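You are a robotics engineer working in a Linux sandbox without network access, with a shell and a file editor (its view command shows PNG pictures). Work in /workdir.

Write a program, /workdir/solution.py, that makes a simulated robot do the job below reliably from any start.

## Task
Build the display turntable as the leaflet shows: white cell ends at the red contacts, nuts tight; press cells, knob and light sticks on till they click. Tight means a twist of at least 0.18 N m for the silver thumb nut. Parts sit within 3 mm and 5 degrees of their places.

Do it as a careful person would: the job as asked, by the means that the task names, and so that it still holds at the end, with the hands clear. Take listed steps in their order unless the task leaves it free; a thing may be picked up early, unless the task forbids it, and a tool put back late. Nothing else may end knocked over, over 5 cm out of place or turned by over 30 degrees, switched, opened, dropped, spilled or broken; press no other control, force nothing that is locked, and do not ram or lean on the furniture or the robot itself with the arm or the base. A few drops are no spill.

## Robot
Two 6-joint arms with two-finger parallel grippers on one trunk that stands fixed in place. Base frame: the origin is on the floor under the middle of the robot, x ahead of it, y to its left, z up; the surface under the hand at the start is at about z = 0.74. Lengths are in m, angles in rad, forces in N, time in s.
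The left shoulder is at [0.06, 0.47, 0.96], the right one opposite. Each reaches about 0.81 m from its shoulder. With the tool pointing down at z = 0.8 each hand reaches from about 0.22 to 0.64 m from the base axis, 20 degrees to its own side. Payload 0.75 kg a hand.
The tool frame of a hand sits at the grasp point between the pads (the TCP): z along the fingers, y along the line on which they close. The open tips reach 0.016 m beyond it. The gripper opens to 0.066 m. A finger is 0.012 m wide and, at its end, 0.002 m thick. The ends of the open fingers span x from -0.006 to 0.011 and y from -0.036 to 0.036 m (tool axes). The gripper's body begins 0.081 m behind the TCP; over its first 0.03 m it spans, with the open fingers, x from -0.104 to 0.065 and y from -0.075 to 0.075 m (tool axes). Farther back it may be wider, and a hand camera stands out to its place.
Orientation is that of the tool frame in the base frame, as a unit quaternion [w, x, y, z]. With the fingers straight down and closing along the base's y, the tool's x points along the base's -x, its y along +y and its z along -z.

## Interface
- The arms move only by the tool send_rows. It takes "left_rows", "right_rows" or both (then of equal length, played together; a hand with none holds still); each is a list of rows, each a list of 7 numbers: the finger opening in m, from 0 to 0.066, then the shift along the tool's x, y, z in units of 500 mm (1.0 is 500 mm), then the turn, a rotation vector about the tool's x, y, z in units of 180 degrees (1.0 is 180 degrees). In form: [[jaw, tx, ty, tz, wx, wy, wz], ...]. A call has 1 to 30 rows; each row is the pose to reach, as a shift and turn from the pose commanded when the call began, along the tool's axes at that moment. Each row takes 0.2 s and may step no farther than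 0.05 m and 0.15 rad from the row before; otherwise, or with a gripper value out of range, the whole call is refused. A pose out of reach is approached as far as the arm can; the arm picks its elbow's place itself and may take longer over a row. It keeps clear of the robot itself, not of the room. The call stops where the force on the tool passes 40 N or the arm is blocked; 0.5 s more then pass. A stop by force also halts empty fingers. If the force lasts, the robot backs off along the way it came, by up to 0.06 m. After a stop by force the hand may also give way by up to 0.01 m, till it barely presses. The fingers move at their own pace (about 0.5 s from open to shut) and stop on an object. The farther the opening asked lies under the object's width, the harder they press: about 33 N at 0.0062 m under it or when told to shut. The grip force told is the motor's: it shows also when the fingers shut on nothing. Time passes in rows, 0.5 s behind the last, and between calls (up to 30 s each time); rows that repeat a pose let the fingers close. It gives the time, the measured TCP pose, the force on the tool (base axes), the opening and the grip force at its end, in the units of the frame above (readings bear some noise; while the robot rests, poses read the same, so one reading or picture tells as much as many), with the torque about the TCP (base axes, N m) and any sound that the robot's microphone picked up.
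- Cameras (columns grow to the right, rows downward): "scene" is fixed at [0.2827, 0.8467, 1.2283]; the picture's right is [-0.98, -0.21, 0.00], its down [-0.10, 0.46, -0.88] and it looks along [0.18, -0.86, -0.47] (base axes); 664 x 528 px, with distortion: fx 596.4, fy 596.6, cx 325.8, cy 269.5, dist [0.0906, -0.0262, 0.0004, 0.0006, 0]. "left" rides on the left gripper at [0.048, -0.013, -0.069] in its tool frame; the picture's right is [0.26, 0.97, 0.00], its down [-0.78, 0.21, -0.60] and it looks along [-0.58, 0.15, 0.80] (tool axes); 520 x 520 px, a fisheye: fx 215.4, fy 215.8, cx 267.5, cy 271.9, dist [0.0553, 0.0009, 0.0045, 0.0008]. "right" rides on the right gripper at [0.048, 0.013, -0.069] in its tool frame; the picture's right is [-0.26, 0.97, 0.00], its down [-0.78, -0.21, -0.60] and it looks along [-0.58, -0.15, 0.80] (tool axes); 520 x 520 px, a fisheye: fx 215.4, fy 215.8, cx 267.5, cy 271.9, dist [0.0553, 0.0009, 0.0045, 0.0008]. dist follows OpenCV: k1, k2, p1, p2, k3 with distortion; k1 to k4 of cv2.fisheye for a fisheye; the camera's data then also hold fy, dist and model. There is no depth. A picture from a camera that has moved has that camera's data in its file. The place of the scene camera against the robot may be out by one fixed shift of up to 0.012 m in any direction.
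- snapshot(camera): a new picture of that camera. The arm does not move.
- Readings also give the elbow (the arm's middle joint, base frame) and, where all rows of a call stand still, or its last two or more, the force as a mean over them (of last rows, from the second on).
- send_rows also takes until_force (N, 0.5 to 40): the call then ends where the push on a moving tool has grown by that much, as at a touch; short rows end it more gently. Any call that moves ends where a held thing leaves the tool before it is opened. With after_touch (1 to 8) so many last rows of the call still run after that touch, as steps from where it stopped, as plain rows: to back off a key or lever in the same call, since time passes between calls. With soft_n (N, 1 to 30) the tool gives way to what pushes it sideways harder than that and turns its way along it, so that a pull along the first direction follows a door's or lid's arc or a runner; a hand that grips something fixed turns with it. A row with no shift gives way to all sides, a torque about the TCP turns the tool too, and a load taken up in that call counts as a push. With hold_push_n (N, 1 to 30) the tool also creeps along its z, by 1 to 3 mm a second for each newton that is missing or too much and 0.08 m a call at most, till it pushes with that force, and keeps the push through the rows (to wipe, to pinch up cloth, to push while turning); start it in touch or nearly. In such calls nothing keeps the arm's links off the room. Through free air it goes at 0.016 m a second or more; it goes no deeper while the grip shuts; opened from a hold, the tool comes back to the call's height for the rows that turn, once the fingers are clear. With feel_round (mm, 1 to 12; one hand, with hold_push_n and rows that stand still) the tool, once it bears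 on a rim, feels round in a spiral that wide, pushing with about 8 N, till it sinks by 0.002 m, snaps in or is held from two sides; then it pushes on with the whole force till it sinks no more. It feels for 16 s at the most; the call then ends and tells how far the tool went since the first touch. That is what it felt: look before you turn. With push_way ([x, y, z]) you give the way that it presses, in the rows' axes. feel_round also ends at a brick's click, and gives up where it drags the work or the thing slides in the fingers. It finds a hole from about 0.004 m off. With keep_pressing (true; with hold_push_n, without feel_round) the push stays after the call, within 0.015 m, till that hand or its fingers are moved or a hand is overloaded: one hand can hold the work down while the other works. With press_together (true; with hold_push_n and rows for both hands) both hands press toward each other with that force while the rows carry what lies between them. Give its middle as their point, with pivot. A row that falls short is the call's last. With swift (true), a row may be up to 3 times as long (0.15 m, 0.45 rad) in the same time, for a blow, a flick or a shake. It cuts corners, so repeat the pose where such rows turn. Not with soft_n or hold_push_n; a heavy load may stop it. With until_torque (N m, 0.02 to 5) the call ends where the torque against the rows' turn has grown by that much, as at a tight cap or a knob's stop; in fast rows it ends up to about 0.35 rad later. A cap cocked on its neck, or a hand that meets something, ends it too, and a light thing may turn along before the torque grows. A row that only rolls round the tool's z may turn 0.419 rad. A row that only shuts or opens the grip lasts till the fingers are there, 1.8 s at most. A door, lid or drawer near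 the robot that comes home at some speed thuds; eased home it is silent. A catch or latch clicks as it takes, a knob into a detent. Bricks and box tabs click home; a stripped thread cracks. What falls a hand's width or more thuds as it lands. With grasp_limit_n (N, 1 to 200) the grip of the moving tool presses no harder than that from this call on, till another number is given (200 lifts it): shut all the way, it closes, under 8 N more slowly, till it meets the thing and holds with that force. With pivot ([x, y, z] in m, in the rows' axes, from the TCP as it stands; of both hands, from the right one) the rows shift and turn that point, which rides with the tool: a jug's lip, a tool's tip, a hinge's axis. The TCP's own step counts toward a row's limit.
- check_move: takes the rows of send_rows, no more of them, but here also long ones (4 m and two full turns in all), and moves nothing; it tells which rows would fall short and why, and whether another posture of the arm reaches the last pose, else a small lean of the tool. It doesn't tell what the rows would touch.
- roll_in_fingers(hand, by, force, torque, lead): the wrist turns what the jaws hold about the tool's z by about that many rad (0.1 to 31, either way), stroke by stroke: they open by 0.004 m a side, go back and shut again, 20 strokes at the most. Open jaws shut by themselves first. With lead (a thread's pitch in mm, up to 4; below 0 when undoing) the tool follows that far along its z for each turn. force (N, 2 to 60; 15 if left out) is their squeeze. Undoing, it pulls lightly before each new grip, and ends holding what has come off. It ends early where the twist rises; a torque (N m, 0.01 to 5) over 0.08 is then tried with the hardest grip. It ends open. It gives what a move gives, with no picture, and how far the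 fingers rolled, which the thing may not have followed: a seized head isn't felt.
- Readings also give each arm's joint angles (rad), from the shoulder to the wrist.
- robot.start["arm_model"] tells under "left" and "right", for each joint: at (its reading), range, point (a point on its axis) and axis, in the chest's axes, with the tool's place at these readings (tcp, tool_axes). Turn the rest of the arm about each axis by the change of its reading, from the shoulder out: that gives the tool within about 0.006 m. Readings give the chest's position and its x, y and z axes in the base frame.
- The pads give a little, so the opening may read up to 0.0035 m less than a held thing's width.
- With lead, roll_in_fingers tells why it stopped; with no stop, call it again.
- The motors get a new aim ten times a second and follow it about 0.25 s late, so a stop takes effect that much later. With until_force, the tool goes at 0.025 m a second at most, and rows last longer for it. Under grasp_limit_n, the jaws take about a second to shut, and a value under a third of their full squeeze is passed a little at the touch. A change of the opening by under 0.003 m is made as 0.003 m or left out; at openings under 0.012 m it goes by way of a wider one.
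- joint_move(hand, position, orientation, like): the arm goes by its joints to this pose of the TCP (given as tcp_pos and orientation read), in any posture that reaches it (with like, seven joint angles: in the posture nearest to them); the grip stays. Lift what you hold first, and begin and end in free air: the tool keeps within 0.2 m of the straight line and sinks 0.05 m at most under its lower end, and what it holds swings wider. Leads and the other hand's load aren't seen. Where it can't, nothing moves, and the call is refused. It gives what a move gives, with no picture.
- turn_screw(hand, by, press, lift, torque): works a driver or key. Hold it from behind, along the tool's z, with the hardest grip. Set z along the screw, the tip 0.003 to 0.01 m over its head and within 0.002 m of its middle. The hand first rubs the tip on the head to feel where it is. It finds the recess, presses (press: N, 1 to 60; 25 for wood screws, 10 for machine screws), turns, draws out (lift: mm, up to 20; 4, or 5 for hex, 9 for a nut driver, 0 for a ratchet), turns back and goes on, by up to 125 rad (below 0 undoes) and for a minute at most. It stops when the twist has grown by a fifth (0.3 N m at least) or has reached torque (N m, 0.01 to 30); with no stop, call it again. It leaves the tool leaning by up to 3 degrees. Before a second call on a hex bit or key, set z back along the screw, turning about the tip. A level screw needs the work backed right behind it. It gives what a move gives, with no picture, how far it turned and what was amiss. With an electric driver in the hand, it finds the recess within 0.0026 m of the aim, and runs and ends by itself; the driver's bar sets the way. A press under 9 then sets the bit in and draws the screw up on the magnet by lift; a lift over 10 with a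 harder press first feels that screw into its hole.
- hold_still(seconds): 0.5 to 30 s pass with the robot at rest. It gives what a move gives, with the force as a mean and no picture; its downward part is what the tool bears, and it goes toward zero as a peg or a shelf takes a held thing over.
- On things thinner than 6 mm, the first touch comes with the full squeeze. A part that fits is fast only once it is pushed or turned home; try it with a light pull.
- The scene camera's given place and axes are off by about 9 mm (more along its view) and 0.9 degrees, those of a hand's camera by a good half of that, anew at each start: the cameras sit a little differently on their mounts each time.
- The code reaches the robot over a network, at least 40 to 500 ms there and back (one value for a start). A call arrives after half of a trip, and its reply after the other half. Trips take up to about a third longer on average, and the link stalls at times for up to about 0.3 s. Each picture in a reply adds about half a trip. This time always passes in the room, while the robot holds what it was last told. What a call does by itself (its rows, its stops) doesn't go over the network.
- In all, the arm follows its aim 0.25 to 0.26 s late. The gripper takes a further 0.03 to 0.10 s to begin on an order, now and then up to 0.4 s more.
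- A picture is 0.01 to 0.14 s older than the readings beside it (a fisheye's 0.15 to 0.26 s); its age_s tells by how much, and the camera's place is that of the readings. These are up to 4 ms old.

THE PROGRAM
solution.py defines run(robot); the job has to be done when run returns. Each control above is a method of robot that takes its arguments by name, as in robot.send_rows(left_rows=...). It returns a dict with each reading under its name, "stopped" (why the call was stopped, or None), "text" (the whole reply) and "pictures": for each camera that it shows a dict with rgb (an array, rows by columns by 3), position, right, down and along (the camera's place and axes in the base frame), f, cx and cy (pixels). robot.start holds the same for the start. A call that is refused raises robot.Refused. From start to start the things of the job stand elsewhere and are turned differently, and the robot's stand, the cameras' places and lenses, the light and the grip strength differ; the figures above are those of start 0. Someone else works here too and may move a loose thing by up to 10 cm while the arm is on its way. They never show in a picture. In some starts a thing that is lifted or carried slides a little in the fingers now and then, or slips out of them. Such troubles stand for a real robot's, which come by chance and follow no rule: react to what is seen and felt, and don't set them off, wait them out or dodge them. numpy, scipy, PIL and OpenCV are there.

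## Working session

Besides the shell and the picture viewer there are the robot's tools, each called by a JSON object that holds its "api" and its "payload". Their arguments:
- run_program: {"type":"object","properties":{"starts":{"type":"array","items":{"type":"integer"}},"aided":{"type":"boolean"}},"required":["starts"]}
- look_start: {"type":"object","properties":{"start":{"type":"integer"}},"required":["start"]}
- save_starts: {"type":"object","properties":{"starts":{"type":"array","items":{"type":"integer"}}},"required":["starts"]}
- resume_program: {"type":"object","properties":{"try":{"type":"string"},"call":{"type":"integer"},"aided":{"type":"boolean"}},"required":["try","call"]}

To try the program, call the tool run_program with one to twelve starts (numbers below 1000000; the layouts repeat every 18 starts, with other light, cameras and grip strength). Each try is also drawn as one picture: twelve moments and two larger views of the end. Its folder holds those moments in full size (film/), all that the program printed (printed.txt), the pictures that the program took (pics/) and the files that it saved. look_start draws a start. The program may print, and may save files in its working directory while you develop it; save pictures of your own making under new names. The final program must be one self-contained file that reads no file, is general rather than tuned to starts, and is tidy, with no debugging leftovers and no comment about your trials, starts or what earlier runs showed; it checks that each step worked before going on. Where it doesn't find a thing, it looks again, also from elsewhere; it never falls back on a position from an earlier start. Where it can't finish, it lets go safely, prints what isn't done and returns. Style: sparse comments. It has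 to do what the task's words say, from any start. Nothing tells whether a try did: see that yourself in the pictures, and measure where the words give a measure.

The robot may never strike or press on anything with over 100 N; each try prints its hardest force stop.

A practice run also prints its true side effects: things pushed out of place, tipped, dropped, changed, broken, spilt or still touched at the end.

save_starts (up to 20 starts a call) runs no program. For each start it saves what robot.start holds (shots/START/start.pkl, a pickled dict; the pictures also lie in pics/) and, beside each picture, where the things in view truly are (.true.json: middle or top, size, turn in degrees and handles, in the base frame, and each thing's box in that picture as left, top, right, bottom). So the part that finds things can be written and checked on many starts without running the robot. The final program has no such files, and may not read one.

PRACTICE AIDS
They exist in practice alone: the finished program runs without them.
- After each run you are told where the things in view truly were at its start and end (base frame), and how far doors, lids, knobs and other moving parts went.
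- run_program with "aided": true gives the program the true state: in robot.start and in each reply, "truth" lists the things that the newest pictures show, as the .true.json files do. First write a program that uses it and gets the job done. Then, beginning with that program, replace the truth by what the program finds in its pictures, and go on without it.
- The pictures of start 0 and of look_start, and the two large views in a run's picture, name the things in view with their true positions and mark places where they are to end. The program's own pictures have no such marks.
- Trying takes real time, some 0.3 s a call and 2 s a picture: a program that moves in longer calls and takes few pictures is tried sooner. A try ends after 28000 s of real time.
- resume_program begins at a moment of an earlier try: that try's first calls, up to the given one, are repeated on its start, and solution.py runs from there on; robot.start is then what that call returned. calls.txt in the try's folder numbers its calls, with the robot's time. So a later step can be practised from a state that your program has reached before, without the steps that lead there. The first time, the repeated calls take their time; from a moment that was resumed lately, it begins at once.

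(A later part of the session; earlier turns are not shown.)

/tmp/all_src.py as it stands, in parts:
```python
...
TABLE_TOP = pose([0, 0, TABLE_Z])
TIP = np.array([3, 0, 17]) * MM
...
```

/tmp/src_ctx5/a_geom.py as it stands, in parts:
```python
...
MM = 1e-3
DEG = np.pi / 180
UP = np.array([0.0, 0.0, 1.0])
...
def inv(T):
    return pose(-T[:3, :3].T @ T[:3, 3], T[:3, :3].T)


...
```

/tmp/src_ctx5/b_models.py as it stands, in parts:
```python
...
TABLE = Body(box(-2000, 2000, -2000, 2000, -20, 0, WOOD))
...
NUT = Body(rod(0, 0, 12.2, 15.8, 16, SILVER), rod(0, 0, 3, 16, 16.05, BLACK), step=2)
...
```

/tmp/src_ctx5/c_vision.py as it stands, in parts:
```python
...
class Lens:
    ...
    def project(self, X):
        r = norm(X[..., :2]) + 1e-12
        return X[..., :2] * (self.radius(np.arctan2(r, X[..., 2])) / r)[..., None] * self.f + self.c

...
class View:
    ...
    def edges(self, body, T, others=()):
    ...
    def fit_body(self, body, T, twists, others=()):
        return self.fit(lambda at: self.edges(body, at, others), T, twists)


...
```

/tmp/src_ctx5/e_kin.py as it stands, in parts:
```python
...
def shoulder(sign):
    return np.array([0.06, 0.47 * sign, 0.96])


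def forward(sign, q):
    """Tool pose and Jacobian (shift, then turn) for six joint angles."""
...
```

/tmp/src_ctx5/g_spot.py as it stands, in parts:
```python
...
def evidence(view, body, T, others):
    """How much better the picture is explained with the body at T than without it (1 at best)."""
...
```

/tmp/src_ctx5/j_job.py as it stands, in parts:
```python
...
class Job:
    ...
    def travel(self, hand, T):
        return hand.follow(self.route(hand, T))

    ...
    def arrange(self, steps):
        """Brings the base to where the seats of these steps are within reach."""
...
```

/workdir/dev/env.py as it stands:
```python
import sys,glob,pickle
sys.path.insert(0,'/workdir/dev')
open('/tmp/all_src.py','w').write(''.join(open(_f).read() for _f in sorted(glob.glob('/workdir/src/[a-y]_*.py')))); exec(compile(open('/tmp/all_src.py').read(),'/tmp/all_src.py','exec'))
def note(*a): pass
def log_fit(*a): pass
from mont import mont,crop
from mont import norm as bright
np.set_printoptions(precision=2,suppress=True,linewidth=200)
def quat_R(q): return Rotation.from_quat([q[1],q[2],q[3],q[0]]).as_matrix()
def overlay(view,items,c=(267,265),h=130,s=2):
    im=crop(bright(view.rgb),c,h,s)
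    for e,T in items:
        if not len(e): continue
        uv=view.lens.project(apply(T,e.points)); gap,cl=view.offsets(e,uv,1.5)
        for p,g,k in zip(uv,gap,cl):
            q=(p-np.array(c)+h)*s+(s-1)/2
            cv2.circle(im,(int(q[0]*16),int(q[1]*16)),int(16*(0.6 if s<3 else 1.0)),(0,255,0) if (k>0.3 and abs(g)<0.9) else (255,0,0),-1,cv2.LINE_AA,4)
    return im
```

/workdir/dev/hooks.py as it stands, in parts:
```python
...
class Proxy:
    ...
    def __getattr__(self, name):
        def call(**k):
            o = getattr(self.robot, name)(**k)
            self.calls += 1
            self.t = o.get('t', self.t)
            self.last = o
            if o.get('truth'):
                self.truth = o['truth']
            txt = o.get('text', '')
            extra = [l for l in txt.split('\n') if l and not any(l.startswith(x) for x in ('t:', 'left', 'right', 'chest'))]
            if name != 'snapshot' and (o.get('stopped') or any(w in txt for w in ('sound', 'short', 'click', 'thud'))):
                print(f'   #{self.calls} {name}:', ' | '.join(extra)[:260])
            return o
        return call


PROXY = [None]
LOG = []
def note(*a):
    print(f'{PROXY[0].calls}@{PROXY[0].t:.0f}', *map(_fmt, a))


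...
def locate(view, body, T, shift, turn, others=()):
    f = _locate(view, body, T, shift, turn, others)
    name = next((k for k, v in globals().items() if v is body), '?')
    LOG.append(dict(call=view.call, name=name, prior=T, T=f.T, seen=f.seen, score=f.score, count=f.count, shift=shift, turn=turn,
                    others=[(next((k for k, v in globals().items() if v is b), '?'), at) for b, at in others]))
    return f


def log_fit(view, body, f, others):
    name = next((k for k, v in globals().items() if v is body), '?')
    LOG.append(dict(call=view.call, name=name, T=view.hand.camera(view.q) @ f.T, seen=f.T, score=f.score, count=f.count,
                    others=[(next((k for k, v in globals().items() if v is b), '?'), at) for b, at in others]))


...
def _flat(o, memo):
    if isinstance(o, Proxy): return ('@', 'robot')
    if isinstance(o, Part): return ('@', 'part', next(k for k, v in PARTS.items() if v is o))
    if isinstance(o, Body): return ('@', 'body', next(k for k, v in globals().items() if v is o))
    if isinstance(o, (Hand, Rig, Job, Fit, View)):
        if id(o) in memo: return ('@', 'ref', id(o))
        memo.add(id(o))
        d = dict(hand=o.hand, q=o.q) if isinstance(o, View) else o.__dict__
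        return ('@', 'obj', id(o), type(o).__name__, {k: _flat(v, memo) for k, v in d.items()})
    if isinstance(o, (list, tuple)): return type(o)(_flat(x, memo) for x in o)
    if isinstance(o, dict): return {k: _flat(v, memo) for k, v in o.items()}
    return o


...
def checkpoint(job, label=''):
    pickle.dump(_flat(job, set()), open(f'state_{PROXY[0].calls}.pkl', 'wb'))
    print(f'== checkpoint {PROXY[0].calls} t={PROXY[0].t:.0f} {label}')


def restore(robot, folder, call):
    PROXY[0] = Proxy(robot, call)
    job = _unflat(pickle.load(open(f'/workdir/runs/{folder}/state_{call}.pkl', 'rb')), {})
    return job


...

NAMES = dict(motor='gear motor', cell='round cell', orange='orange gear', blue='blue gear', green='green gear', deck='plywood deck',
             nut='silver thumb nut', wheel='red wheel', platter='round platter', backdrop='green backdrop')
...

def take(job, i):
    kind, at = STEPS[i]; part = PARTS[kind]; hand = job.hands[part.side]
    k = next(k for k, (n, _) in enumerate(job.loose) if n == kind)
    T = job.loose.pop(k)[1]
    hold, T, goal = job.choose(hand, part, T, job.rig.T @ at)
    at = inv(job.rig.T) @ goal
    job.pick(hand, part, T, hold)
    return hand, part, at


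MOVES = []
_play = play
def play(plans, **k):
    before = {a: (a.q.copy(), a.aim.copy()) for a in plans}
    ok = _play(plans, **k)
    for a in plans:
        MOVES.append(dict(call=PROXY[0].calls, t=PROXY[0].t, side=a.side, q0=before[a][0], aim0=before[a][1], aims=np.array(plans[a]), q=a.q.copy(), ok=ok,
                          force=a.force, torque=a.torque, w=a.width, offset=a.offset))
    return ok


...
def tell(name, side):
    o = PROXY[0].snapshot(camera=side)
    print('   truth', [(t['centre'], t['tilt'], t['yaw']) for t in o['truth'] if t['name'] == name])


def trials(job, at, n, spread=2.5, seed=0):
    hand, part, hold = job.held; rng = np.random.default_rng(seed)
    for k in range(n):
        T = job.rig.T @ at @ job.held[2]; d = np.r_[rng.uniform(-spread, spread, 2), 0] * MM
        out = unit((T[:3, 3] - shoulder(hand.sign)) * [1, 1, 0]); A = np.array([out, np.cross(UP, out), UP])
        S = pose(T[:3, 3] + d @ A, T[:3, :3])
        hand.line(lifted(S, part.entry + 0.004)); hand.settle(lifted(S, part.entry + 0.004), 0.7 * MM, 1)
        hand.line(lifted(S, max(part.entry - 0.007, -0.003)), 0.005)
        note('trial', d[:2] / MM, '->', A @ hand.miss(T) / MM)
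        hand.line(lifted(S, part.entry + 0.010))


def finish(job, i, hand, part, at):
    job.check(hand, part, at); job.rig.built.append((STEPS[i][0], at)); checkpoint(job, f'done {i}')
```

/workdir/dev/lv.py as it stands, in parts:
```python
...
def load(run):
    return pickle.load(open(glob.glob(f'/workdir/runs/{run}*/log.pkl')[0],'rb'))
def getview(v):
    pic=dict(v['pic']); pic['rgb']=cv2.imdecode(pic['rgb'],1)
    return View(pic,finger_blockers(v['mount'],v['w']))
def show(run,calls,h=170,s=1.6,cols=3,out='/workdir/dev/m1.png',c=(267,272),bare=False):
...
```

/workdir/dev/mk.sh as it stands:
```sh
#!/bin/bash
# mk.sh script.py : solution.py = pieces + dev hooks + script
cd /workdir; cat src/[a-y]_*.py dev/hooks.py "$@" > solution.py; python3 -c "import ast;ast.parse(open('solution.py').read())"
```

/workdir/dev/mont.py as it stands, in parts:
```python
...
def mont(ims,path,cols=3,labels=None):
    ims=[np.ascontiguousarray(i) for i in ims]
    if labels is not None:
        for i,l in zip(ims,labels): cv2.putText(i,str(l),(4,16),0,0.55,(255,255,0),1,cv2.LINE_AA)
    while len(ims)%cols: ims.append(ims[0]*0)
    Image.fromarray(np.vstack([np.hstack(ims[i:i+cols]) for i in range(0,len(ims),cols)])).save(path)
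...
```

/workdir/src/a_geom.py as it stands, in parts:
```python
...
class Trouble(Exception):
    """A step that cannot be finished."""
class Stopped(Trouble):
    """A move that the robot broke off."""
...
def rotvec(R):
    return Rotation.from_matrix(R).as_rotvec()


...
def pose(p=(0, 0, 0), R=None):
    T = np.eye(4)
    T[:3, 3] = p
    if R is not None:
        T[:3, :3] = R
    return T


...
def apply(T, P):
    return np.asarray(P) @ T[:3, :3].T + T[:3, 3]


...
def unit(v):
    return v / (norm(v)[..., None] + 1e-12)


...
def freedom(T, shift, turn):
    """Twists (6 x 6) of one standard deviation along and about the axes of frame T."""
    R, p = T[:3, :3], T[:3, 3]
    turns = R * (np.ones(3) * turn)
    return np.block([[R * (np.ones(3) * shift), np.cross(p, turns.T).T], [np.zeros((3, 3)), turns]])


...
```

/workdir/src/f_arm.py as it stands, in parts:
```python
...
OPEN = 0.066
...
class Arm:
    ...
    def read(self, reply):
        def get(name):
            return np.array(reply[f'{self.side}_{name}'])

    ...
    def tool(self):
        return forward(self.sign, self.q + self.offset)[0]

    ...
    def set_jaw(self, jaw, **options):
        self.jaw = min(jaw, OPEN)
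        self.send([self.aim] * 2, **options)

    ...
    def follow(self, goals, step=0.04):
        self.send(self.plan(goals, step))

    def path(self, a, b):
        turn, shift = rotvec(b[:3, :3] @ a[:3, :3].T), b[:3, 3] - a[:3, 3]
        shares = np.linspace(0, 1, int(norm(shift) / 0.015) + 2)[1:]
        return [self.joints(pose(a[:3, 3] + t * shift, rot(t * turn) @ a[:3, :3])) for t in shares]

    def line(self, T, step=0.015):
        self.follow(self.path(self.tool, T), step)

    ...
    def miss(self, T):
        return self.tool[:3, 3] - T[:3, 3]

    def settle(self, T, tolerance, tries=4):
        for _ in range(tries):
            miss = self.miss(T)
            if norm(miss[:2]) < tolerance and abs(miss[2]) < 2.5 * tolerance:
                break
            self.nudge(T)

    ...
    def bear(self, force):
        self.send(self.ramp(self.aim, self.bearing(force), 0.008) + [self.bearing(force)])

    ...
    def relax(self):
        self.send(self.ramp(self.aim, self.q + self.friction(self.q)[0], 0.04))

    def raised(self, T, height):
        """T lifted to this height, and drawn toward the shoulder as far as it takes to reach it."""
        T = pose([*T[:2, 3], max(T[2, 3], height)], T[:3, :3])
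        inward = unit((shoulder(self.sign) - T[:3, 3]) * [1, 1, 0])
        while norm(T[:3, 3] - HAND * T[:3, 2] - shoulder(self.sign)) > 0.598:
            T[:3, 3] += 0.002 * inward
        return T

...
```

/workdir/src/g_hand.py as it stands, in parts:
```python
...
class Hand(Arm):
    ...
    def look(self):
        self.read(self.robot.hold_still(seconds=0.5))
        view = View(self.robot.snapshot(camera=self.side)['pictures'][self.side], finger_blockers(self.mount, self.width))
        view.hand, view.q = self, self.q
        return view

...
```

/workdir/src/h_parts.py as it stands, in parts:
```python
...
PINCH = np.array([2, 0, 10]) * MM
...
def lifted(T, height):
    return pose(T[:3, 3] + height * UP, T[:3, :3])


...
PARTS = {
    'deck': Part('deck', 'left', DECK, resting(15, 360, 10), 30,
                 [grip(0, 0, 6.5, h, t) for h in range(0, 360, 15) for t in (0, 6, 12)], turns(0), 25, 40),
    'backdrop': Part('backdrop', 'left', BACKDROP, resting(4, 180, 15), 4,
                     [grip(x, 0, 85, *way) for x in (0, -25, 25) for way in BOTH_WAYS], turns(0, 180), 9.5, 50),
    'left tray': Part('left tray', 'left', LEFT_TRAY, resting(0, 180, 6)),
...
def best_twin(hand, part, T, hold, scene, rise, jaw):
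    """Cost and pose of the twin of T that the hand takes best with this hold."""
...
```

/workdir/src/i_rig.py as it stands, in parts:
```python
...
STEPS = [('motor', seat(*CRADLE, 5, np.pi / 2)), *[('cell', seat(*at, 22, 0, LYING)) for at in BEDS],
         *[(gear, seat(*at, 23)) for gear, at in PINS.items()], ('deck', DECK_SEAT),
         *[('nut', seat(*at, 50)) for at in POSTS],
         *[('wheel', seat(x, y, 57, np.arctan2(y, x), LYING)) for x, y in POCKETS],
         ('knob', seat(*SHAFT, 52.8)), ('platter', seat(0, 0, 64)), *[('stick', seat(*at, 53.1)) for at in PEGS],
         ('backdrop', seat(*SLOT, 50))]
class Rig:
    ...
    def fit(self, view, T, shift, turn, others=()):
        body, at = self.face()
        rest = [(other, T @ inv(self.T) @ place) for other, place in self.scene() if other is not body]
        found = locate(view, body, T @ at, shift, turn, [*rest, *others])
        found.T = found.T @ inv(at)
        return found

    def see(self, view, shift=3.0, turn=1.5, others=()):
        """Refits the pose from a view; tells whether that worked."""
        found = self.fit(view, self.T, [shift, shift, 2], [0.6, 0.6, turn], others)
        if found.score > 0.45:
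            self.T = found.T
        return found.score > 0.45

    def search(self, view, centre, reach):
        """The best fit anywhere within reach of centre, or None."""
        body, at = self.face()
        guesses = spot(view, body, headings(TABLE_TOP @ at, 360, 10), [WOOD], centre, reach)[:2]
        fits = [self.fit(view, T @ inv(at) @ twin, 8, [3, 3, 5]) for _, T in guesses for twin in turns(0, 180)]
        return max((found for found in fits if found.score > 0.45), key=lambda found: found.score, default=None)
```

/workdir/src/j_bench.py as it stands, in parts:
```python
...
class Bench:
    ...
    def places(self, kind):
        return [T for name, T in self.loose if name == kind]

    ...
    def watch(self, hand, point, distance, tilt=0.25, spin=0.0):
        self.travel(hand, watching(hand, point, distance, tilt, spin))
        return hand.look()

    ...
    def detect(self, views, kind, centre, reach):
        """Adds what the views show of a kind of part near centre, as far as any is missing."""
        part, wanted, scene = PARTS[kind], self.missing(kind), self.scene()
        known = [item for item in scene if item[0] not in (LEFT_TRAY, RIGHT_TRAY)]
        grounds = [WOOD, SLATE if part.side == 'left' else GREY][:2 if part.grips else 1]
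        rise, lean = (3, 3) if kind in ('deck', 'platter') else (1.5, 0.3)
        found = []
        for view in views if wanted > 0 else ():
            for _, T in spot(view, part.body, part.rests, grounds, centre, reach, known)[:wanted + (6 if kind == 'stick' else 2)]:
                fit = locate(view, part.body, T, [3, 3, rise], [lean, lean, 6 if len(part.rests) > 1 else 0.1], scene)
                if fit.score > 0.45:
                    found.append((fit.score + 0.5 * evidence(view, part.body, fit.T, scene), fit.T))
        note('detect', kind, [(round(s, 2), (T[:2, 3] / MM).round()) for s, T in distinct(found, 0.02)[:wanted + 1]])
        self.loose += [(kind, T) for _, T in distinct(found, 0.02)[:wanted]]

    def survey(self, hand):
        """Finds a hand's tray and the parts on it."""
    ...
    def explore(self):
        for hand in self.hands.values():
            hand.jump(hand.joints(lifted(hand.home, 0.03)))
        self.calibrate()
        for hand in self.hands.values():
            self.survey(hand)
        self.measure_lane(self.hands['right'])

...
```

```bash
cd /workdir && cat > src/l_build.py <<'E'


# ---------------------------------------------------------------- handling parts

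PECKS = [(-1, 0), (-1.3, 0), (-1, 0.8), (-1, -0.8), (-2.5, 0), (0, 0), (-1, 1.6), (-1, -1.6), (-1.5, 0)]


class Builder(Porter):
    def choose(self, hand, part, T, target):
        """The hold that suits both the pick at T and the seat at target, with the twins of both poses."""
        options, scene = [], self.scene()
        for hold in part.grips:
            first, source = best_twin(hand, part, T, hold, scene, 0.025, part.width + 0.012)
            if first < min([np.inf] + [option[0] for option in options]):
                second, goal = best_twin(hand, part, target, hold, scene, part.entry + 0.012, part.width + 0.007)
                options.append((first + second, hold, source, goal))
        if not options or min(option[0] for option in options) == np.inf:
            raise Trouble(f'no way to hold the {part.name}')
        return min(options, key=lambda option: option[0])[1:]

    def refit(self, view, shift=(2, 0.4, 1.5), turn=(1, 3, 1)):
        """Measures how the held part sits in the fingers."""
        hand, part, hold = self.held
        camera = hand.camera(view.q)
        scene = [(body, inv(camera) @ at) for body, at in [(TABLE, TABLE_TOP)] + self.scene()]
        doubt = freedom(inv(hand.mount) @ pose(PINCH), np.array(shift) * MM, np.array(turn) * DEG)
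        found = view.fit_body(part.body, inv(hand.mount) @ inv(hold), doubt, scene)
        fitted = inv(hand.mount @ found.T)
        log_fit(view, part.body, found, self.scene())
        note('  in hand', found.score, found.count, (inv(fitted) - inv(hold))[:3, 3] / MM, rotvec(fitted[:3, :3].T @ hold[:3, :3]) / DEG)
        if found.score > 0.4:
            self.held = hand, part, fitted
        return found

    def fetch(self, kind, at, hand=None):
        """Picks up a part of this kind; returns the twin of its seat that suits the hold."""
        part = PARTS[kind]
        hand, near = hand or self.hands[part.side], self.rig.T[:3, 3]
        for _ in range(6):
            if not self.places(kind):
                self.search(kind, near)
            guess = self.places(kind)[0]
            self.loose = [item for item in self.loose if item[1] is not guess]
            hold, T, goal = self.choose(hand, part, guess, self.rig.T @ at)
            self.travel(hand, hand.raised(T @ hold, (T @ hold)[2, 3] + 0.035))
            lean = 3 if kind == 'platter' else 1
            found = locate(hand.look(), part.body, T, [4, 4, 1], [lean, lean, 5 if len(part.rests) > 1 else 0.1], self.scene())
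            note('pick', part.name, found.score, found.count, (found.T - T)[:3, 3] / MM, rotvec(found.T[:3, :3] @ T[:3, :3].T) / DEG, 'lean', np.arccos(-(T @ hold)[2, 2]) / DEG)
            near = T[:3, 3]
            if found.score < 0.45:
                self.search(kind, near)
            elif self.pick(hand, part, found.T, hold):
                return inv(self.rig.T) @ goal
        raise Trouble(f'the {part.name} cannot be picked up')

    def pick(self, hand, part, T, hold):
        hand.jaw = min(part.width + 0.012, OPEN)
        hand.follow(hand.path(hand.tool, lifted(T @ hold, 0.022)) + hand.path(lifted(T @ hold, 0.022), T @ hold))
        hand.settle(T @ hold, 1 * MM, 3)
        hand.set_jaw(0)
        note('  gripped', hand.miss(T @ hold) / MM, hand.width / MM)
        if -4.5 * MM < hand.width - part.width < 2.5 * MM:
            hold = inv(T) @ hand.tool
            hold[:3, 3] += hold[:3, 1] * inv(hold)[1, 3]
            self.held = hand, part, hold
        else:
            hand.set_jaw(part.width + 0.012)
        hand.line(lifted(hand.tool, 0.025))
        if not self.held:
            hand.set_jaw(OPEN)
        return bool(self.held)

    def sight(self, at):
        """Measures the held part and the base afresh; returns the tool pose that seats the part."""
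        hand, part, hold = self.held
        view = hand.look()
        self.refit(view)
        before = self.rig.T
        seen = self.rig.see(view, others=[(part.body, hand.tool @ inv(self.held[2]))])
        note('  base', seen, LOG[-1]['score'], LOG[-1]['count'], (self.rig.T @ at - before @ at)[:3, 3] / MM)
        return self.rig.T @ at @ self.held[2]

    def lower(self, at):
        """Sets the held part into its seat, trying again wherever it lands on the rim.

        A blocked arm slides outward as it is pushed down, so each try begins a little inward."""
        hand, part, hold = self.held
        T = self.rig.T @ at @ hold
        self.travel(hand, lifted(T, part.entry + 0.012))
        out = unit((T[:3, 3] - shoulder(hand.sign)) * [1, 1, 0])
        axes = np.array([out, np.cross(UP, out), UP])
        for k, aside in enumerate(PECKS):
            if k % 3 == 0:
                T = self.sight(at)
            aim = pose(T[:3, 3] + np.array(aside) * MM @ axes[:2], T[:3, :3])
            hand.line(lifted(aim, part.entry + 0.005))
            hand.settle(lifted(aim, part.entry + 0.005), 0.7 * MM, 2)
            over = axes @ hand.miss(T) / MM
            hand.line(lifted(aim, part.entry - 0.012), 0.005)
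            note('  peck', over, axes @ hand.miss(T) / MM, hand.force)
            if hand.miss(T)[2] < max(part.entry - 0.007, 0.55 * part.entry):
                if part.entry > 0.009:
                    hand.line(lifted(T, -0.005), 0.006)
                    note('  down', axes @ hand.miss(T) / MM, hand.force)
                return T
            hand.line(lifted(aim, part.entry + (0.012 if k % 3 == 2 else 0.005)))
        raise Trouble(f'the {part.name} does not go into its seat')

    def release(self):
        hand, part, hold = self.held
        hand.relax()
        hand.set_jaw(part.width + 0.007)
        self.held = None
        hand.line(lifted(hand.tool, 0.025))
        hand.set_jaw(OPEN)

    def press(self, hand, top, force):
        """Presses on a point with the fingertips."""
        R = hand.tool[:3, :3]
        T = pose(top - R @ TIP, R)
        hand.jaw = 0.008
        hand.line(lifted(T, 0.008))
        hand.settle(lifted(T, 0.008), 1 * MM, 2)
        hand.line(lifted(T, -0.002), 0.006)
        note('  touch', hand.miss(T) / MM, hand.force)
        for share in (0.4, 0.7, 1):
            hand.bear(share * force)
            note('  bear', share * force, hand.miss(T) / MM, hand.force)
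        hand.relax()
        hand.line(lifted(T, 0.02))
        hand.set_jaw(OPEN)

    def check(self, hand, part, at):
        view = hand.look()
        seen = self.rig.see(view, others=[(part.body, self.rig.T @ at)])
        found = locate(view, part.body, self.rig.T @ at, [2, 2, 4], [3, 3, 3], self.scene())
        D = inv(self.rig.T) @ found.T
        note('  check', seen, found.score, found.count, (D - at)[:3, 3] / MM, rotvec(D[:3, :3] @ at[:3, :3].T) / DEG)
E
python3 - <<'E'
p='/workdir/dev/hooks.py'; s=open(p).read()
a=s.index("NAMES = dict("); b=s.index("MOVES = []")
s=s[:a]+'''def take(job, i):
    kind, at = STEPS[i]; part = PARTS[kind]; hand = job.hands[part.side]
    at = job.fetch(kind, at)
    return hand, part, at


'''+s[b:]
s=s.replace("(Hand, Rig, Job, Fit, View)","(Hand, Rig, Bench, Fit, View)")
s=s.replace('''            extra = [l for l in txt.split('\\n') if l and not any(l.startswith(x) for x in ('t:', 'left', 'right', 'chest'))]
            if name != 'snapshot' and (o.get('stopped') or any(w in txt for w in ('sound', 'short', 'click', 'thud'))):
                print(f'   #{self.calls} {name}:', ' | '.join(extra)[:260])
''','''            extra = [l for l in txt.split('\\n') if l and not any(l.startswith(x) for x in ('t:', 'left_', 'right_', 'chest'))]
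            key = (name, ''.join(c for c in ' '.join(extra) if not c.isdigit() and c not in '-.'))
            if name != 'snapshot' and (o.get('stopped') or key not in SEEN or any(w in txt for w in ('sound', 'short', 'click', 'thud'))):
                print(f'   #{self.calls} {name}:', ' | '.join(extra)[:300])
            SEEN.add(key)
''').replace("PROXY = [None]","PROXY, SEEN = [None], set()")
s=s.replace('''    ok = _play(plans, **k)
    for a in plans:''','''    ok = _play(plans, **k)
    for a in plans:''')
a=s.index("def trials("); b=s.index("def finish(")
s=s[:a]+s[b:]
open(p,'w').write(s)
E
cat > dev/x6.py <<'E'


def main(robot):
    job = Builder(PROXY[0])
    job.explore(); checkpoint(job, 'explored')
    tr = PROXY[0].start['truth']
    print([(t['name'][-6:], t['centre'][:2]) for t in tr if t['name'] in ('turntable base', 'plywood deck', 'gear motor')])
    for i in range(7):
        if i in (0, 1, 3): job.arrange([STEPS[:1], STEPS[1:3], 0, STEPS[3:]][i]); checkpoint(job, 'arranged')
        if i == 6: job.rig.see(job.watch(job.hands['left'], job.rig.T[:3, 3], 0.22))
        hand, part, at = take(job, i)
        job.lower(at); job.release()
        if part.click: job.press(hand, apply(job.rig.T, at[:3, 3] + 0.0125 * UP), 24)
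        finish(job, i, hand, part, at)
E
dev/mk.sh dev/x6.py
```

```text
(no output)
```

{"api": "run_program", "payload": {"starts": [0], "aided": true}}

```text
start 0: the program ran to its end; ended at 538 s after 317 calls; force stops 0; side effects: none; picture: runs/029_start0/film.png
truly, at the start (base frame, m): turntable base middle [0.47, 0.033, 0.77], turned -87.0 degrees; gear motor middle [0.435, -0.25, 0.757], turned 0.0 degrees; green gear middle [0.51, -0.172, 0.754], turned -90.0 degrees; blue gear middle [0.435, -0.172, 0.754], turned -90.0 degrees; orange gear middle [0.593, -0.172, 0.768], turned -90.0 degrees; plywood deck middle [0.516, 0.316, 0.763], turned -92.0 degrees; red wheel middle [0.354, 0.411, 0.751], turned -92.0 degrees; red wheel middle [0.352, 0.351, 0.751], turned -92.0 degrees; red wheel middle [0.35, 0.291, 0.751], turned -92.0 degrees; red wheel middle [0.348, 0.231, 0.751], turned -92.0 degrees; round platter middle [0.562, -0.329, 0.767], turned 91.0 degrees; green backdrop middle [0.634, 0.313, 0.794], turned -92.0 degrees; round cell middle [0.354, -0.205, 0.757], turned -90.0 degrees; round cell middle [0.354, -0.305, 0.757], turned -90.0 degrees; silver thumb nut middle [0.398, 0.41, 0.752], turned -92.0 degrees; silver thumb nut middle [0.397, 0.35, 0.752], turned -92.0 degrees
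truly, at the end (base frame, m): turntable base middle [0.372, 0.049, 0.77], turned -96.0 degrees; gear motor middle [0.361, -0.018, 0.759], turned -6.0 degrees; orange gear middle [0.372, 0.048, 0.788], turned -66.0 degrees; plywood deck middle [0.373, 0.048, 0.794], turned -96.0 degrees; red wheel middle [0.354, 0.411, 0.751], turned -92.0 degrees; red wheel middle [0.352, 0.351, 0.751], turned -92.0 degrees; red wheel middle [0.35, 0.291, 0.751], turned -92.0 degrees; red wheel middle [0.348, 0.231, 0.751], turned -92.0 degrees; round platter middle [0.562, -0.329, 0.767], turned 91.0 degrees; green backdrop middle [0.634, 0.313, 0.794], turned -92.0 degrees; round cell middle [0.357, 0.118, 0.763], turned -97.0 degrees; round cell middle [0.401, 0.114, 0.763], turned -96.0 degrees; silver thumb nut middle [0.398, 0.41, 0.752], turned -92.0 degrees; silver thumb nut middle [0.397, 0.35, 0.752], turned -92.0 degrees; silver thumb nut middle [0.395, 0.29, 0.752], turned -92.0 degrees; silver thumb nut middle [0.393, 0.23, 0.752], turned -92.0 degrees
0 [0.1 0.4 -0.1] [-0.0 0.1 -0.6]
167@315   base True 0.768 502 [0.3 0.3 0.3]
171@320   peck [-1.8 0.0 20.4] [-1.7 -0.1 7.0] [-1.9 -2.4 2.9]
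172@322   down [0.7 0.3 2.0] [-4.4 -9.5 10.4]
180@332   touch [2.3 4.1 3.1] [-0.3 0.5 5.2]
181@333   bear 9.6 [1.4 1.4 -0.7] [0.0 1.3 8.8]
182@335   bear 16.8 [1.5 1.3 -1.1] [1.3 3.3 21.0]
183@336   bear 24 [1.8 1.1 -1.6] [2.6 5.2 26.5]
188@342   check True 0.984 88 [-0.6 0.6 -1.6] [0.0 2.2 -0.4]
== checkpoint 188 t=342 done 2
188@342 stance [0.365 0.0453] -96 0.862 6.81
194@354 handle left [1.0 -0.4 0.3] 13.4 24.1
199@360 handle right [0.2 0.1 -0.6] 13.2 23.9
216@383 after haul [3.5 0.1 0.2] -0.0979
== checkpoint 216 t=383 arranged
220@394 pick orange gear 0.576 121 [-1.8 2.0 -0.6] [0.3 -0.4 0.0] lean 11.9
223@399   gripped [-0.2 -0.1 -0.5] 14.5
227@406   in hand 0.493 96 [0.6 0.5 -0.5] [-0.6 -0.1 0.1]
227@406   base True 0.757 512 [-0.3 -0.2 -0.9]
231@412   peck [-0.5 0.4 24.1] [7.2 0.3 18.7] [1.6 2.2 10.6]
234@416   peck [-0.9 -0.2 23.0] [0.5 -0.2 6.9] [0.7 -0.4 2.2]
235@417   down [1.1 -0.1 2.4] [-0.4 -2.1 13.0]
241@423   check True 0.458 126 [0.4 -0.7 0.8] [-0.5 0.4 -0.0]
== checkpoint 241 t=423 done 3
244@429 pick blue gear 0 95 [0.0 0.0 0.0] [-0.0 0.0 0.0] lean 12
247@433 detect blue ((0.24 [392.0 -237.0]))
250@437 pick blue gear 0.648 95 [-0.7 -0.1 0.8] [0.1 -0.3 0.0] lean 12
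255@444   gripped [0.1 0.5 0.7] 14.1
259@452   in hand 0.627 71 [0.5 0.6 -0.2] [-0.3 -0.1 0.1]
259@452   base True 0.676 382 [0.1 -0.2 -0.0]
263@458   peck [-0.2 0.3 23.5] [-0.5 -0.3 7.3] [0.1 0.9 2.8]
264@459   down [-0.2 -0.7 1.2] [-13.1 -15.6 10.1]
270@466   check True 0.75 92 [-0.2 0.5 1.4] [0.5 1.0 0.0]
== checkpoint 270 t=466 done 4
273@472 pick green gear 0.678 96 [-2.0 1.3 0.5] [0.2 -0.3 -0.0] lean 3.98
275@476   gripped [1.2 -1.1 -1.1] 14.3
279@481   in hand 0.615 69 [-0.2 0.5 0.1] [-0.0 -1.0 0.0]
279@481   base True 0.821 310 [0.4 -0.1 0.3]
283@487   peck [-2.7 -0.7 20.8] [0.0 0.5 4.3] [1.5 2.0 0.5]
284@489   down [0.4 0.0 0.9] [0.0 -0.4 13.4]
290@495   check True 0.674 86 [-0.2 -0.1 2.0] [0.8 1.0 0.0]
== checkpoint 290 t=495 done 5
297@511 pick deck 0.808 627 [-2.8 0.6 1.8] [-0.2 0.5 -0.2] lean 0.483
302@518   gripped [-1.3 1.2 -2.2] 27.3
306@524   in hand 0.709 445 [-1.8 0.0 0.2] [-0.4 -0.5 4.5]
306@524   base False 0 0 [0.0 0.0 0.0]
310@530   peck [-1.1 1.3 26.5] [-0.4 1.2 14.1] [0.6 -0.2 0.7]
311@531   down [0.1 0.1 0.4] [-1.2 1.7 9.7]
317@538   check True 0.769 576 [0.6 0.7 1.9] [0.3 0.1 -0.2]
== checkpoint 317 t=538 done 6
```

```bash
cd /workdir && head -70 runs/029_start0/printed.txt
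```

```text
   #1 joint_move: 
   #3 send_rows: right joints allow a turn about the tool's z of: [2.967, -2.967]
   #4 hold_still: 
   #25 send_rows: left joints allow a turn about the tool's z of: [2.967, -2.967]
42@97 calibrated 12 0.808 [0.466 0.029] -87.2
45@104 detect deck ((1.03 [518.0 311.0]))
45@104 detect backdrop ((0.95 [637.0 307.0]))
45@104 detect left tray ((0.88 [488.0 311.0]))
48@111 detect deck ()
48@111 detect backdrop ()
48@111 detect left tray ()
48@111 detect nut ((0.64 [675.0 188.0]) (0.61 [610.0 211.0]))
48@111 detect wheel ((1.33 [350.0 227.0]) (1.32 [355.0 407.0]) (1.31 [352.0 287.0]) (1.28 [353.0 347.0]) (-0.1 [690.0 415.0]))
48@111 detect stick ((1.39 [631.0 407.0]) (1 [655.0 248.0]))
52@120 detect platter ((1.29 [559.0 -334.0]))
52@120 detect orange ((1.37 [590.0 -177.0]))
52@120 detect right tray ((0.83 [473.0 -260.0]))
55@125 detect platter ()
55@125 detect orange ()
55@125 detect right tray ()
55@125 detect motor ((1.17 [432.0 -254.0]))
55@125 detect blue ((1.19 [433.0 -176.0]))
55@125 detect green ((1.32 [508.0 -177.0]))
55@125 detect cell ((1.03 [351.0 -308.0]) (0.57 [352.0 -209.0]) (-5.35 [607.0 -150.0]))
55@125 detect knob ((1 [432.0 -334.0]))
58@140 lane (-0.127 0.175) 0.262 0.318 0.306
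== checkpoint 58 t=140 explored
[('e base', [0.47, 0.033]), (' motor', [0.435, -0.25]), ('d deck', [0.516, 0.316])]
58@140 stance [0.365 -0.00225] -87.2 0 0.454
== checkpoint 58 t=140 arranged
61@145 pick motor 0.698 180 [-1.2 0.5 -0.8] [0.3 0.4 -1.4] lean 5.99
64@151   gripped [-0.2 -0.5 -1.3] 26.9
68@158   in hand 0.526 147 [-0.3 0.2 -0.1] [-0.4 -0.1 0.3]
68@158   base True 0.795 488 [0.3 0.2 -0.5]
72@164   peck [-0.8 0.0 12.7] [1.1 -0.6 0.1] [-2.1 -3.7 4.4]
78@170   check True 0.678 142 [-0.9 1.1 0.4] [1.8 1.7 0.4]
== checkpoint 78 t=170 done 0
78@170 stance [0.365 -0.00192] -15 0 21.5
85@187 handle left [0.0 0.3 -0.2] 5.7 8.01
98@204 after haul [-15.5 -6.6 -0.8] -1.95
   #99 send_rows: left joints allow a turn about the tool's z of: [1.396, -4.538] | right joints allow a turn about the tool's z of: [2.443, -3.665]
104@215 handle left [0.0 0.1 -0.6] 13.7 23.8
110@222 handle right [0.2 -0.4 1.2] 13.4 24
126@245 after haul [-1.2 -1.1 -0.2] 2.58
== checkpoint 126 t=245 arranged
130@256 pick cell 0.878 99 [-0.4 -0.1 -2.1] [0.8 -0.0 1.2] lean 1.99
133@262   gripped [0.3 -0.8 0.3] 48.9
137@269   in hand 0.65 71 [0.3 0.4 -0.8] [-0.1 0.2 0.4]
137@269   base True 0.772 612 [-0.4 -3.2 -0.5]
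141@275   peck [-1.5 0.5 22.5] [-1.8 -0.4 7.7] [-2.5 -3.6 2.8]
   #142 send_rows: right joints allow a turn about the tool's z of: [3.142, -2.793] | heard: snap
142@276   down [0.6 0.3 0.4] [-5.4 -8.5 9.9]
150@286   touch [0.6 2.2 1.0] [-3.7 -9.8 2.8]
151@288   bear 9.6 [1.0 2.6 -0.4] [-0.5 2.1 12.9]
152@289   bear 16.8 [1.2 1.5 -0.9] [1.2 3.4 21.6]
153@291   bear 24 [1.1 0.6 -1.2] [-1.3 0.6 28.5]
158@297   check True 0.976 86 [-0.7 0.4 -1.5] [0.0 2.5 0.8]
== checkpoint 158 t=297 done 1
161@303 pick cell 0.836 97 [-0.7 0.6 -2.1] [0.6 -0.0 -0.1] lean 2
163@308   gripped [0.0 0.0 -2.0] 48.9
167@315   in hand 0.697 60 [0.1 0.4 -0.1] [-0.0 0.1 -0.6]
167@315   base True 0.768 502 [0.3 0.3 0.3]
171@320   peck [-1.8 0.0 20.4] [-1.7 -0.1 7.0] [-1.9 -2.4 2.9]
172@322   down [0.7 0.3 2.0] [-4.4 -9.5 10.4]
180@332   touch [2.3 4.1 3.1] [-0.3 0.5 5.2]
181@333   bear 9.6 [1.4 1.4 -0.7] [0.0 1.3 8.8]
182@335   bear 16.8 [1.5 1.3 -1.1] [1.3 3.3 21.0]
183@336   bear 24 [1.8 1.1 -1.6] [2.6 5.2 26.5]
188@342   check True 0.984 88 [-0.6 0.6 -1.6] [0.0 2.2 -0.4]
== checkpoint 188 t=342 done 2
```

View /workdir/runs/029_start0/film.png

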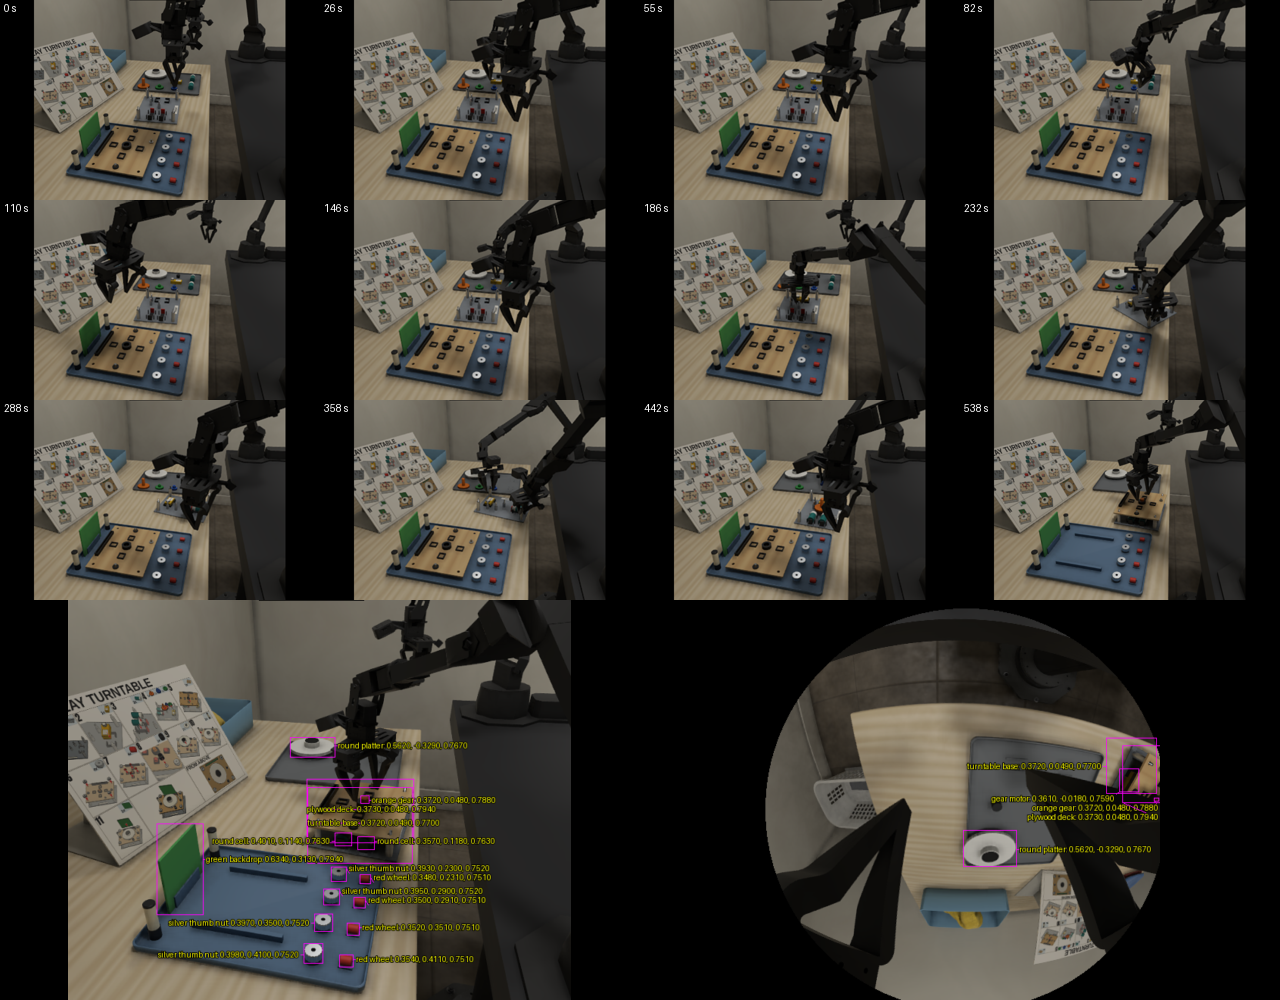

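```bash
cd /workdir/dev && cat > dz.py <<'E'
"""load a run's views with the calibrated hands of a checkpoint"""
from lv import *
class H:
    def camera(s,q): return forward(s.sign,q+s.offset)[0]@s.mount
def runviews(run,state=None):
    LOG,V=load(run); d=glob.glob(f'/workdir/runs/{run}*')[0]
    fs=sorted(glob.glob(d+'/state_*.pkl'),key=lambda f:int(f.split('_')[-1][:-4]))
    st=pickle.load(open(fs[0] if state is None else d+f'/state_{state}.pkl','rb'))[4]; hands={}
    for k,h in st['hands'].items():
        hands[k]=H(); hands[k].__dict__.update(h[4])
    def view(k):
        k=max(x for x in V if x<=k); v=V[k]; w=getview(v); w.hand=hands[v['side']]; w.q=v['q']; w.call=k; w.truth=v['truth']; return w
    return view,st,LOG
E
python3 - <<'E'
from dz import *
view,st,LOG=runviews('029')
print([(l['call'],round(l['score'],2),l['count'],(l['T'][:2,3]*1e3).round()) for l in LOG if l['name']=='NUT'])
print([(l['call'],round(l['score'],2),l['count'],(l['T'][:2,3]*1e3).round()) for l in LOG if l['name']=='STICK'])
show('029',[45,48],h=200,s=2,bare=True)
E
```

```text
[(45, np.float64(0.31), 45, array([398., 345.])), (45, np.float64(0.31), 45, array([400., 405.])), (45, np.float64(0.31), 45, array([397., 285.])), (45, np.float64(0.31), 45, array([395., 225.])), (45, np.float64(0.55), 33, array([675., 188.])), (45, np.float64(0.54), 39, array([610., 211.])), (48, np.float64(0.44), 18, array([387., 281.])), (48, np.float64(0.41), 18, array([389., 347.])), (48, 0.0, 0, array([395., 225.])), (48, 0.0, 0, array([401., 404.])), (48, np.float64(0.22), 39, array([622., 408.])), (48, np.float64(0.22), 40, array([653., 227.]))]
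[(45, np.float64(0.34), 117, array([692., 415.])), (45, np.float64(0.95), 108, array([631., 407.])), (45, np.float64(0.24), 107, array([397., 231.])), (45, np.float64(0.2), 79, array([259., 423.])), (45, np.float64(0.18), 81, array([506., 182.])), (45, np.float64(0.1), 94, array([390., 412.])), (45, np.float64(0.13), 89, array([249., 284.])), (45, np.float64(0.12), 105, array([257.,  68.])), (48, np.float64(0.25), 80, array([680., 424.])), (48, np.float64(0.43), 58, array([393., 290.])), (48, np.float64(0.3), 52, array([396., 231.])), (48, np.float64(0.16), 107, array([478., 183.])), (48, np.float64(0.22), 62, array([407., 186.])), (48, np.float64(0.12), 102, array([514., 177.])), (48, np.float64(0.15), 111, array([455., 184.])), (48, np.float64(1.0), 12, array([655., 248.]))]
```

View /workdir/dev/m1.png

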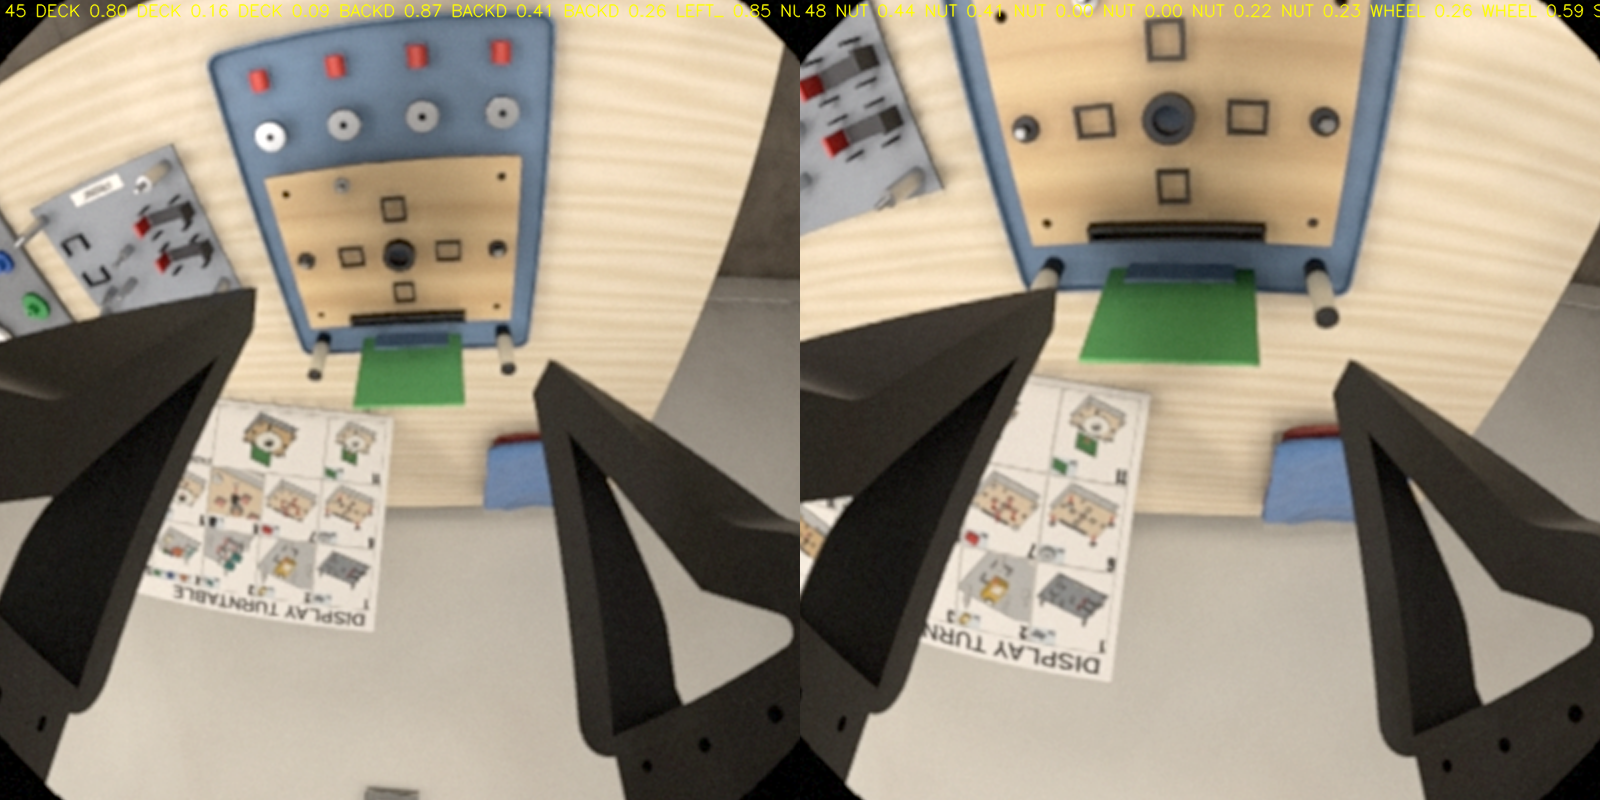

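```bash
cd /workdir/dev && python3 - <<'E'
from dz import *
view,st,LOG=runviews('029')
v=view(45); back=inv(v.hand.camera(v.q))
L=[l for l in LOG if l['name']=='NUT' and l['call']==45][:4]
print([(n,(at[:3,3]*1e3).round(1)) for n,at in L[0]['others']])
ims=[]
for l in L:
    oth=[(TABLE,back@TABLE_TOP)]+[(globals()[n],back@at) for n,at in l['others'] if n!='?']
    e=v.edges(NUT,l['seen'],oth); c=v.lens.project(apply(l['seen'],[0,0,.016])).round().astype(int)
    print(e.steps[:2],(l['T'][:3,3]*1e3).round(1))
    ims.append(overlay(v,[(e,l['seen'])],c,20,8))
mont(ims,'m1.png',4)
E
```

```text
[('BASE', array([466.2,  29. , 740. ])), ('DECK', array([518.3, 310.9, 753.2])), ('BACKDROP', array([636.6, 307.1, 741.2])), ('LEFT_TRAY', array([488.3, 311.3, 734.8]))]
[[-0.09 -0.09 -0.17]
 [-0.09 -0.09 -0.17]] [398.5 345.1 744. ]
[[-0.09 -0.09 -0.17]
 [-0.09 -0.09 -0.17]] [400.2 405.  744. ]
[[-0.09 -0.09 -0.17]
 [-0.09 -0.09 -0.17]] [396.6 285.3 744. ]
[[-0.09 -0.09 -0.17]
 [-0.09 -0.09 -0.17]] [394.7 225.3 743.9]
```

View /workdir/dev/m1.png

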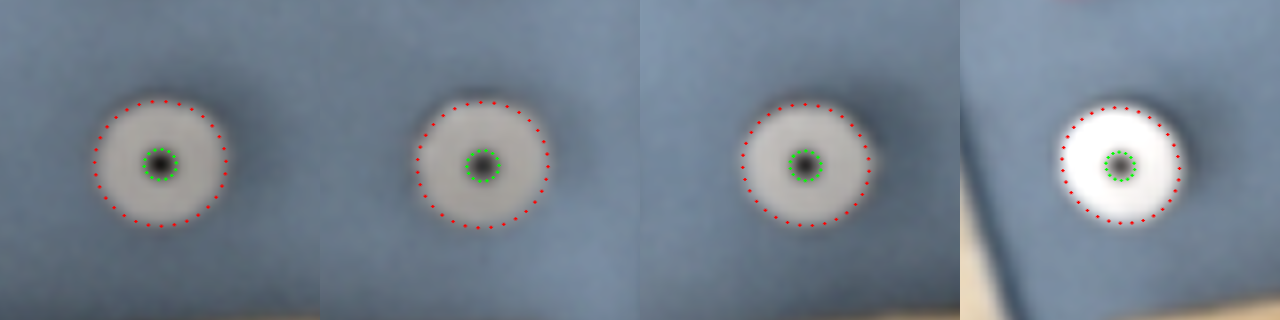

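```bash
cd /workdir && python3 - <<'E'
p='src/j_bench.py'; s=open(p).read()
s=s.replace("rise, lean = (3, 3) if kind in ('deck', 'platter') else (1.5, 0.3)","rise, lean = (3, 3) if kind in ('deck', 'platter') else (0.3, 0.2) if part.grips else (0.05, 0.02)")
s=s.replace("if fit.score > 0.45:\n                    found.append((fit.score + 0.5 * evidence(view, part.body, fit.T, scene), fit.T))","if fit.score > 0.45 and fit.count > 20:\n                    found.append((fit.score + 0.5 * max(evidence(view, part.body, fit.T, scene), -0.6), fit.T))")
s=s.replace("        note('detect', kind,","        if wanted > 0: note('detect', kind,")
open(p,'w').write(s)
p='dev/hooks.py'; s=open(p).read()
s=s.replace("""not any(l.startswith(x) for x in ('t:', 'left_', 'right_', 'chest'))]
            key""","""not any(l.startswith(x) for x in ('t:', 'left', 'right', 'chest'))]
            key""").replace("if name != 'snapshot' and (o.get('stopped') or key not in SEEN or any(w in txt for w in ('sound', 'short', 'click', 'thud'))):","if name != 'snapshot' and (o.get('stopped') or extra):")
open(p,'w').write(s)
E
cat > dev/x7.py <<'E'


def main(robot):
    job = restore(robot, '029_start0', 317); hand = job.hands['left']
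    job.loose = [it for it in job.loose if it[0] not in ('nut', 'stick', 'left tray')]
    job.survey(hand); checkpoint(job, 'surveyed')
    hand, part, at = take(job, 7)
    T = job.rig.T @ at @ job.held[2]
    job.travel(hand, lifted(T, 0.022)); T = job.sight(at)
    hand.line(lifted(T, 0.014)); hand.settle(lifted(T, 0.014), 0.5 * MM, 3); note('over', hand.miss(T) / MM, hand.force, np.arccos(-hand.tool[2, 2]) / DEG)
    checkpoint(job, 'over')
    for h in (9, 7, 5, 3):
        hand.line(lifted(T, h * MM), 0.004); note('down', h, hand.miss(T) / MM, hand.force)
    job.refit(hand.look()); tell('silver thumb nut', 'left')
    checkpoint(job, 'on')
    for k in range(2):
        hand.read(PROXY[0].roll_in_fingers(hand='left', by=20, force=15, torque=0.25, lead=1.0))
        note('rolled', hand.miss(T) / MM, hand.force, hand.torque, hand.width / MM, hand.q)
        job.held = None; job.check(hand, part, at); tell('silver thumb nut', 'left')
E
dev/mk.sh dev/x7.py
```

```text
(no output)
```

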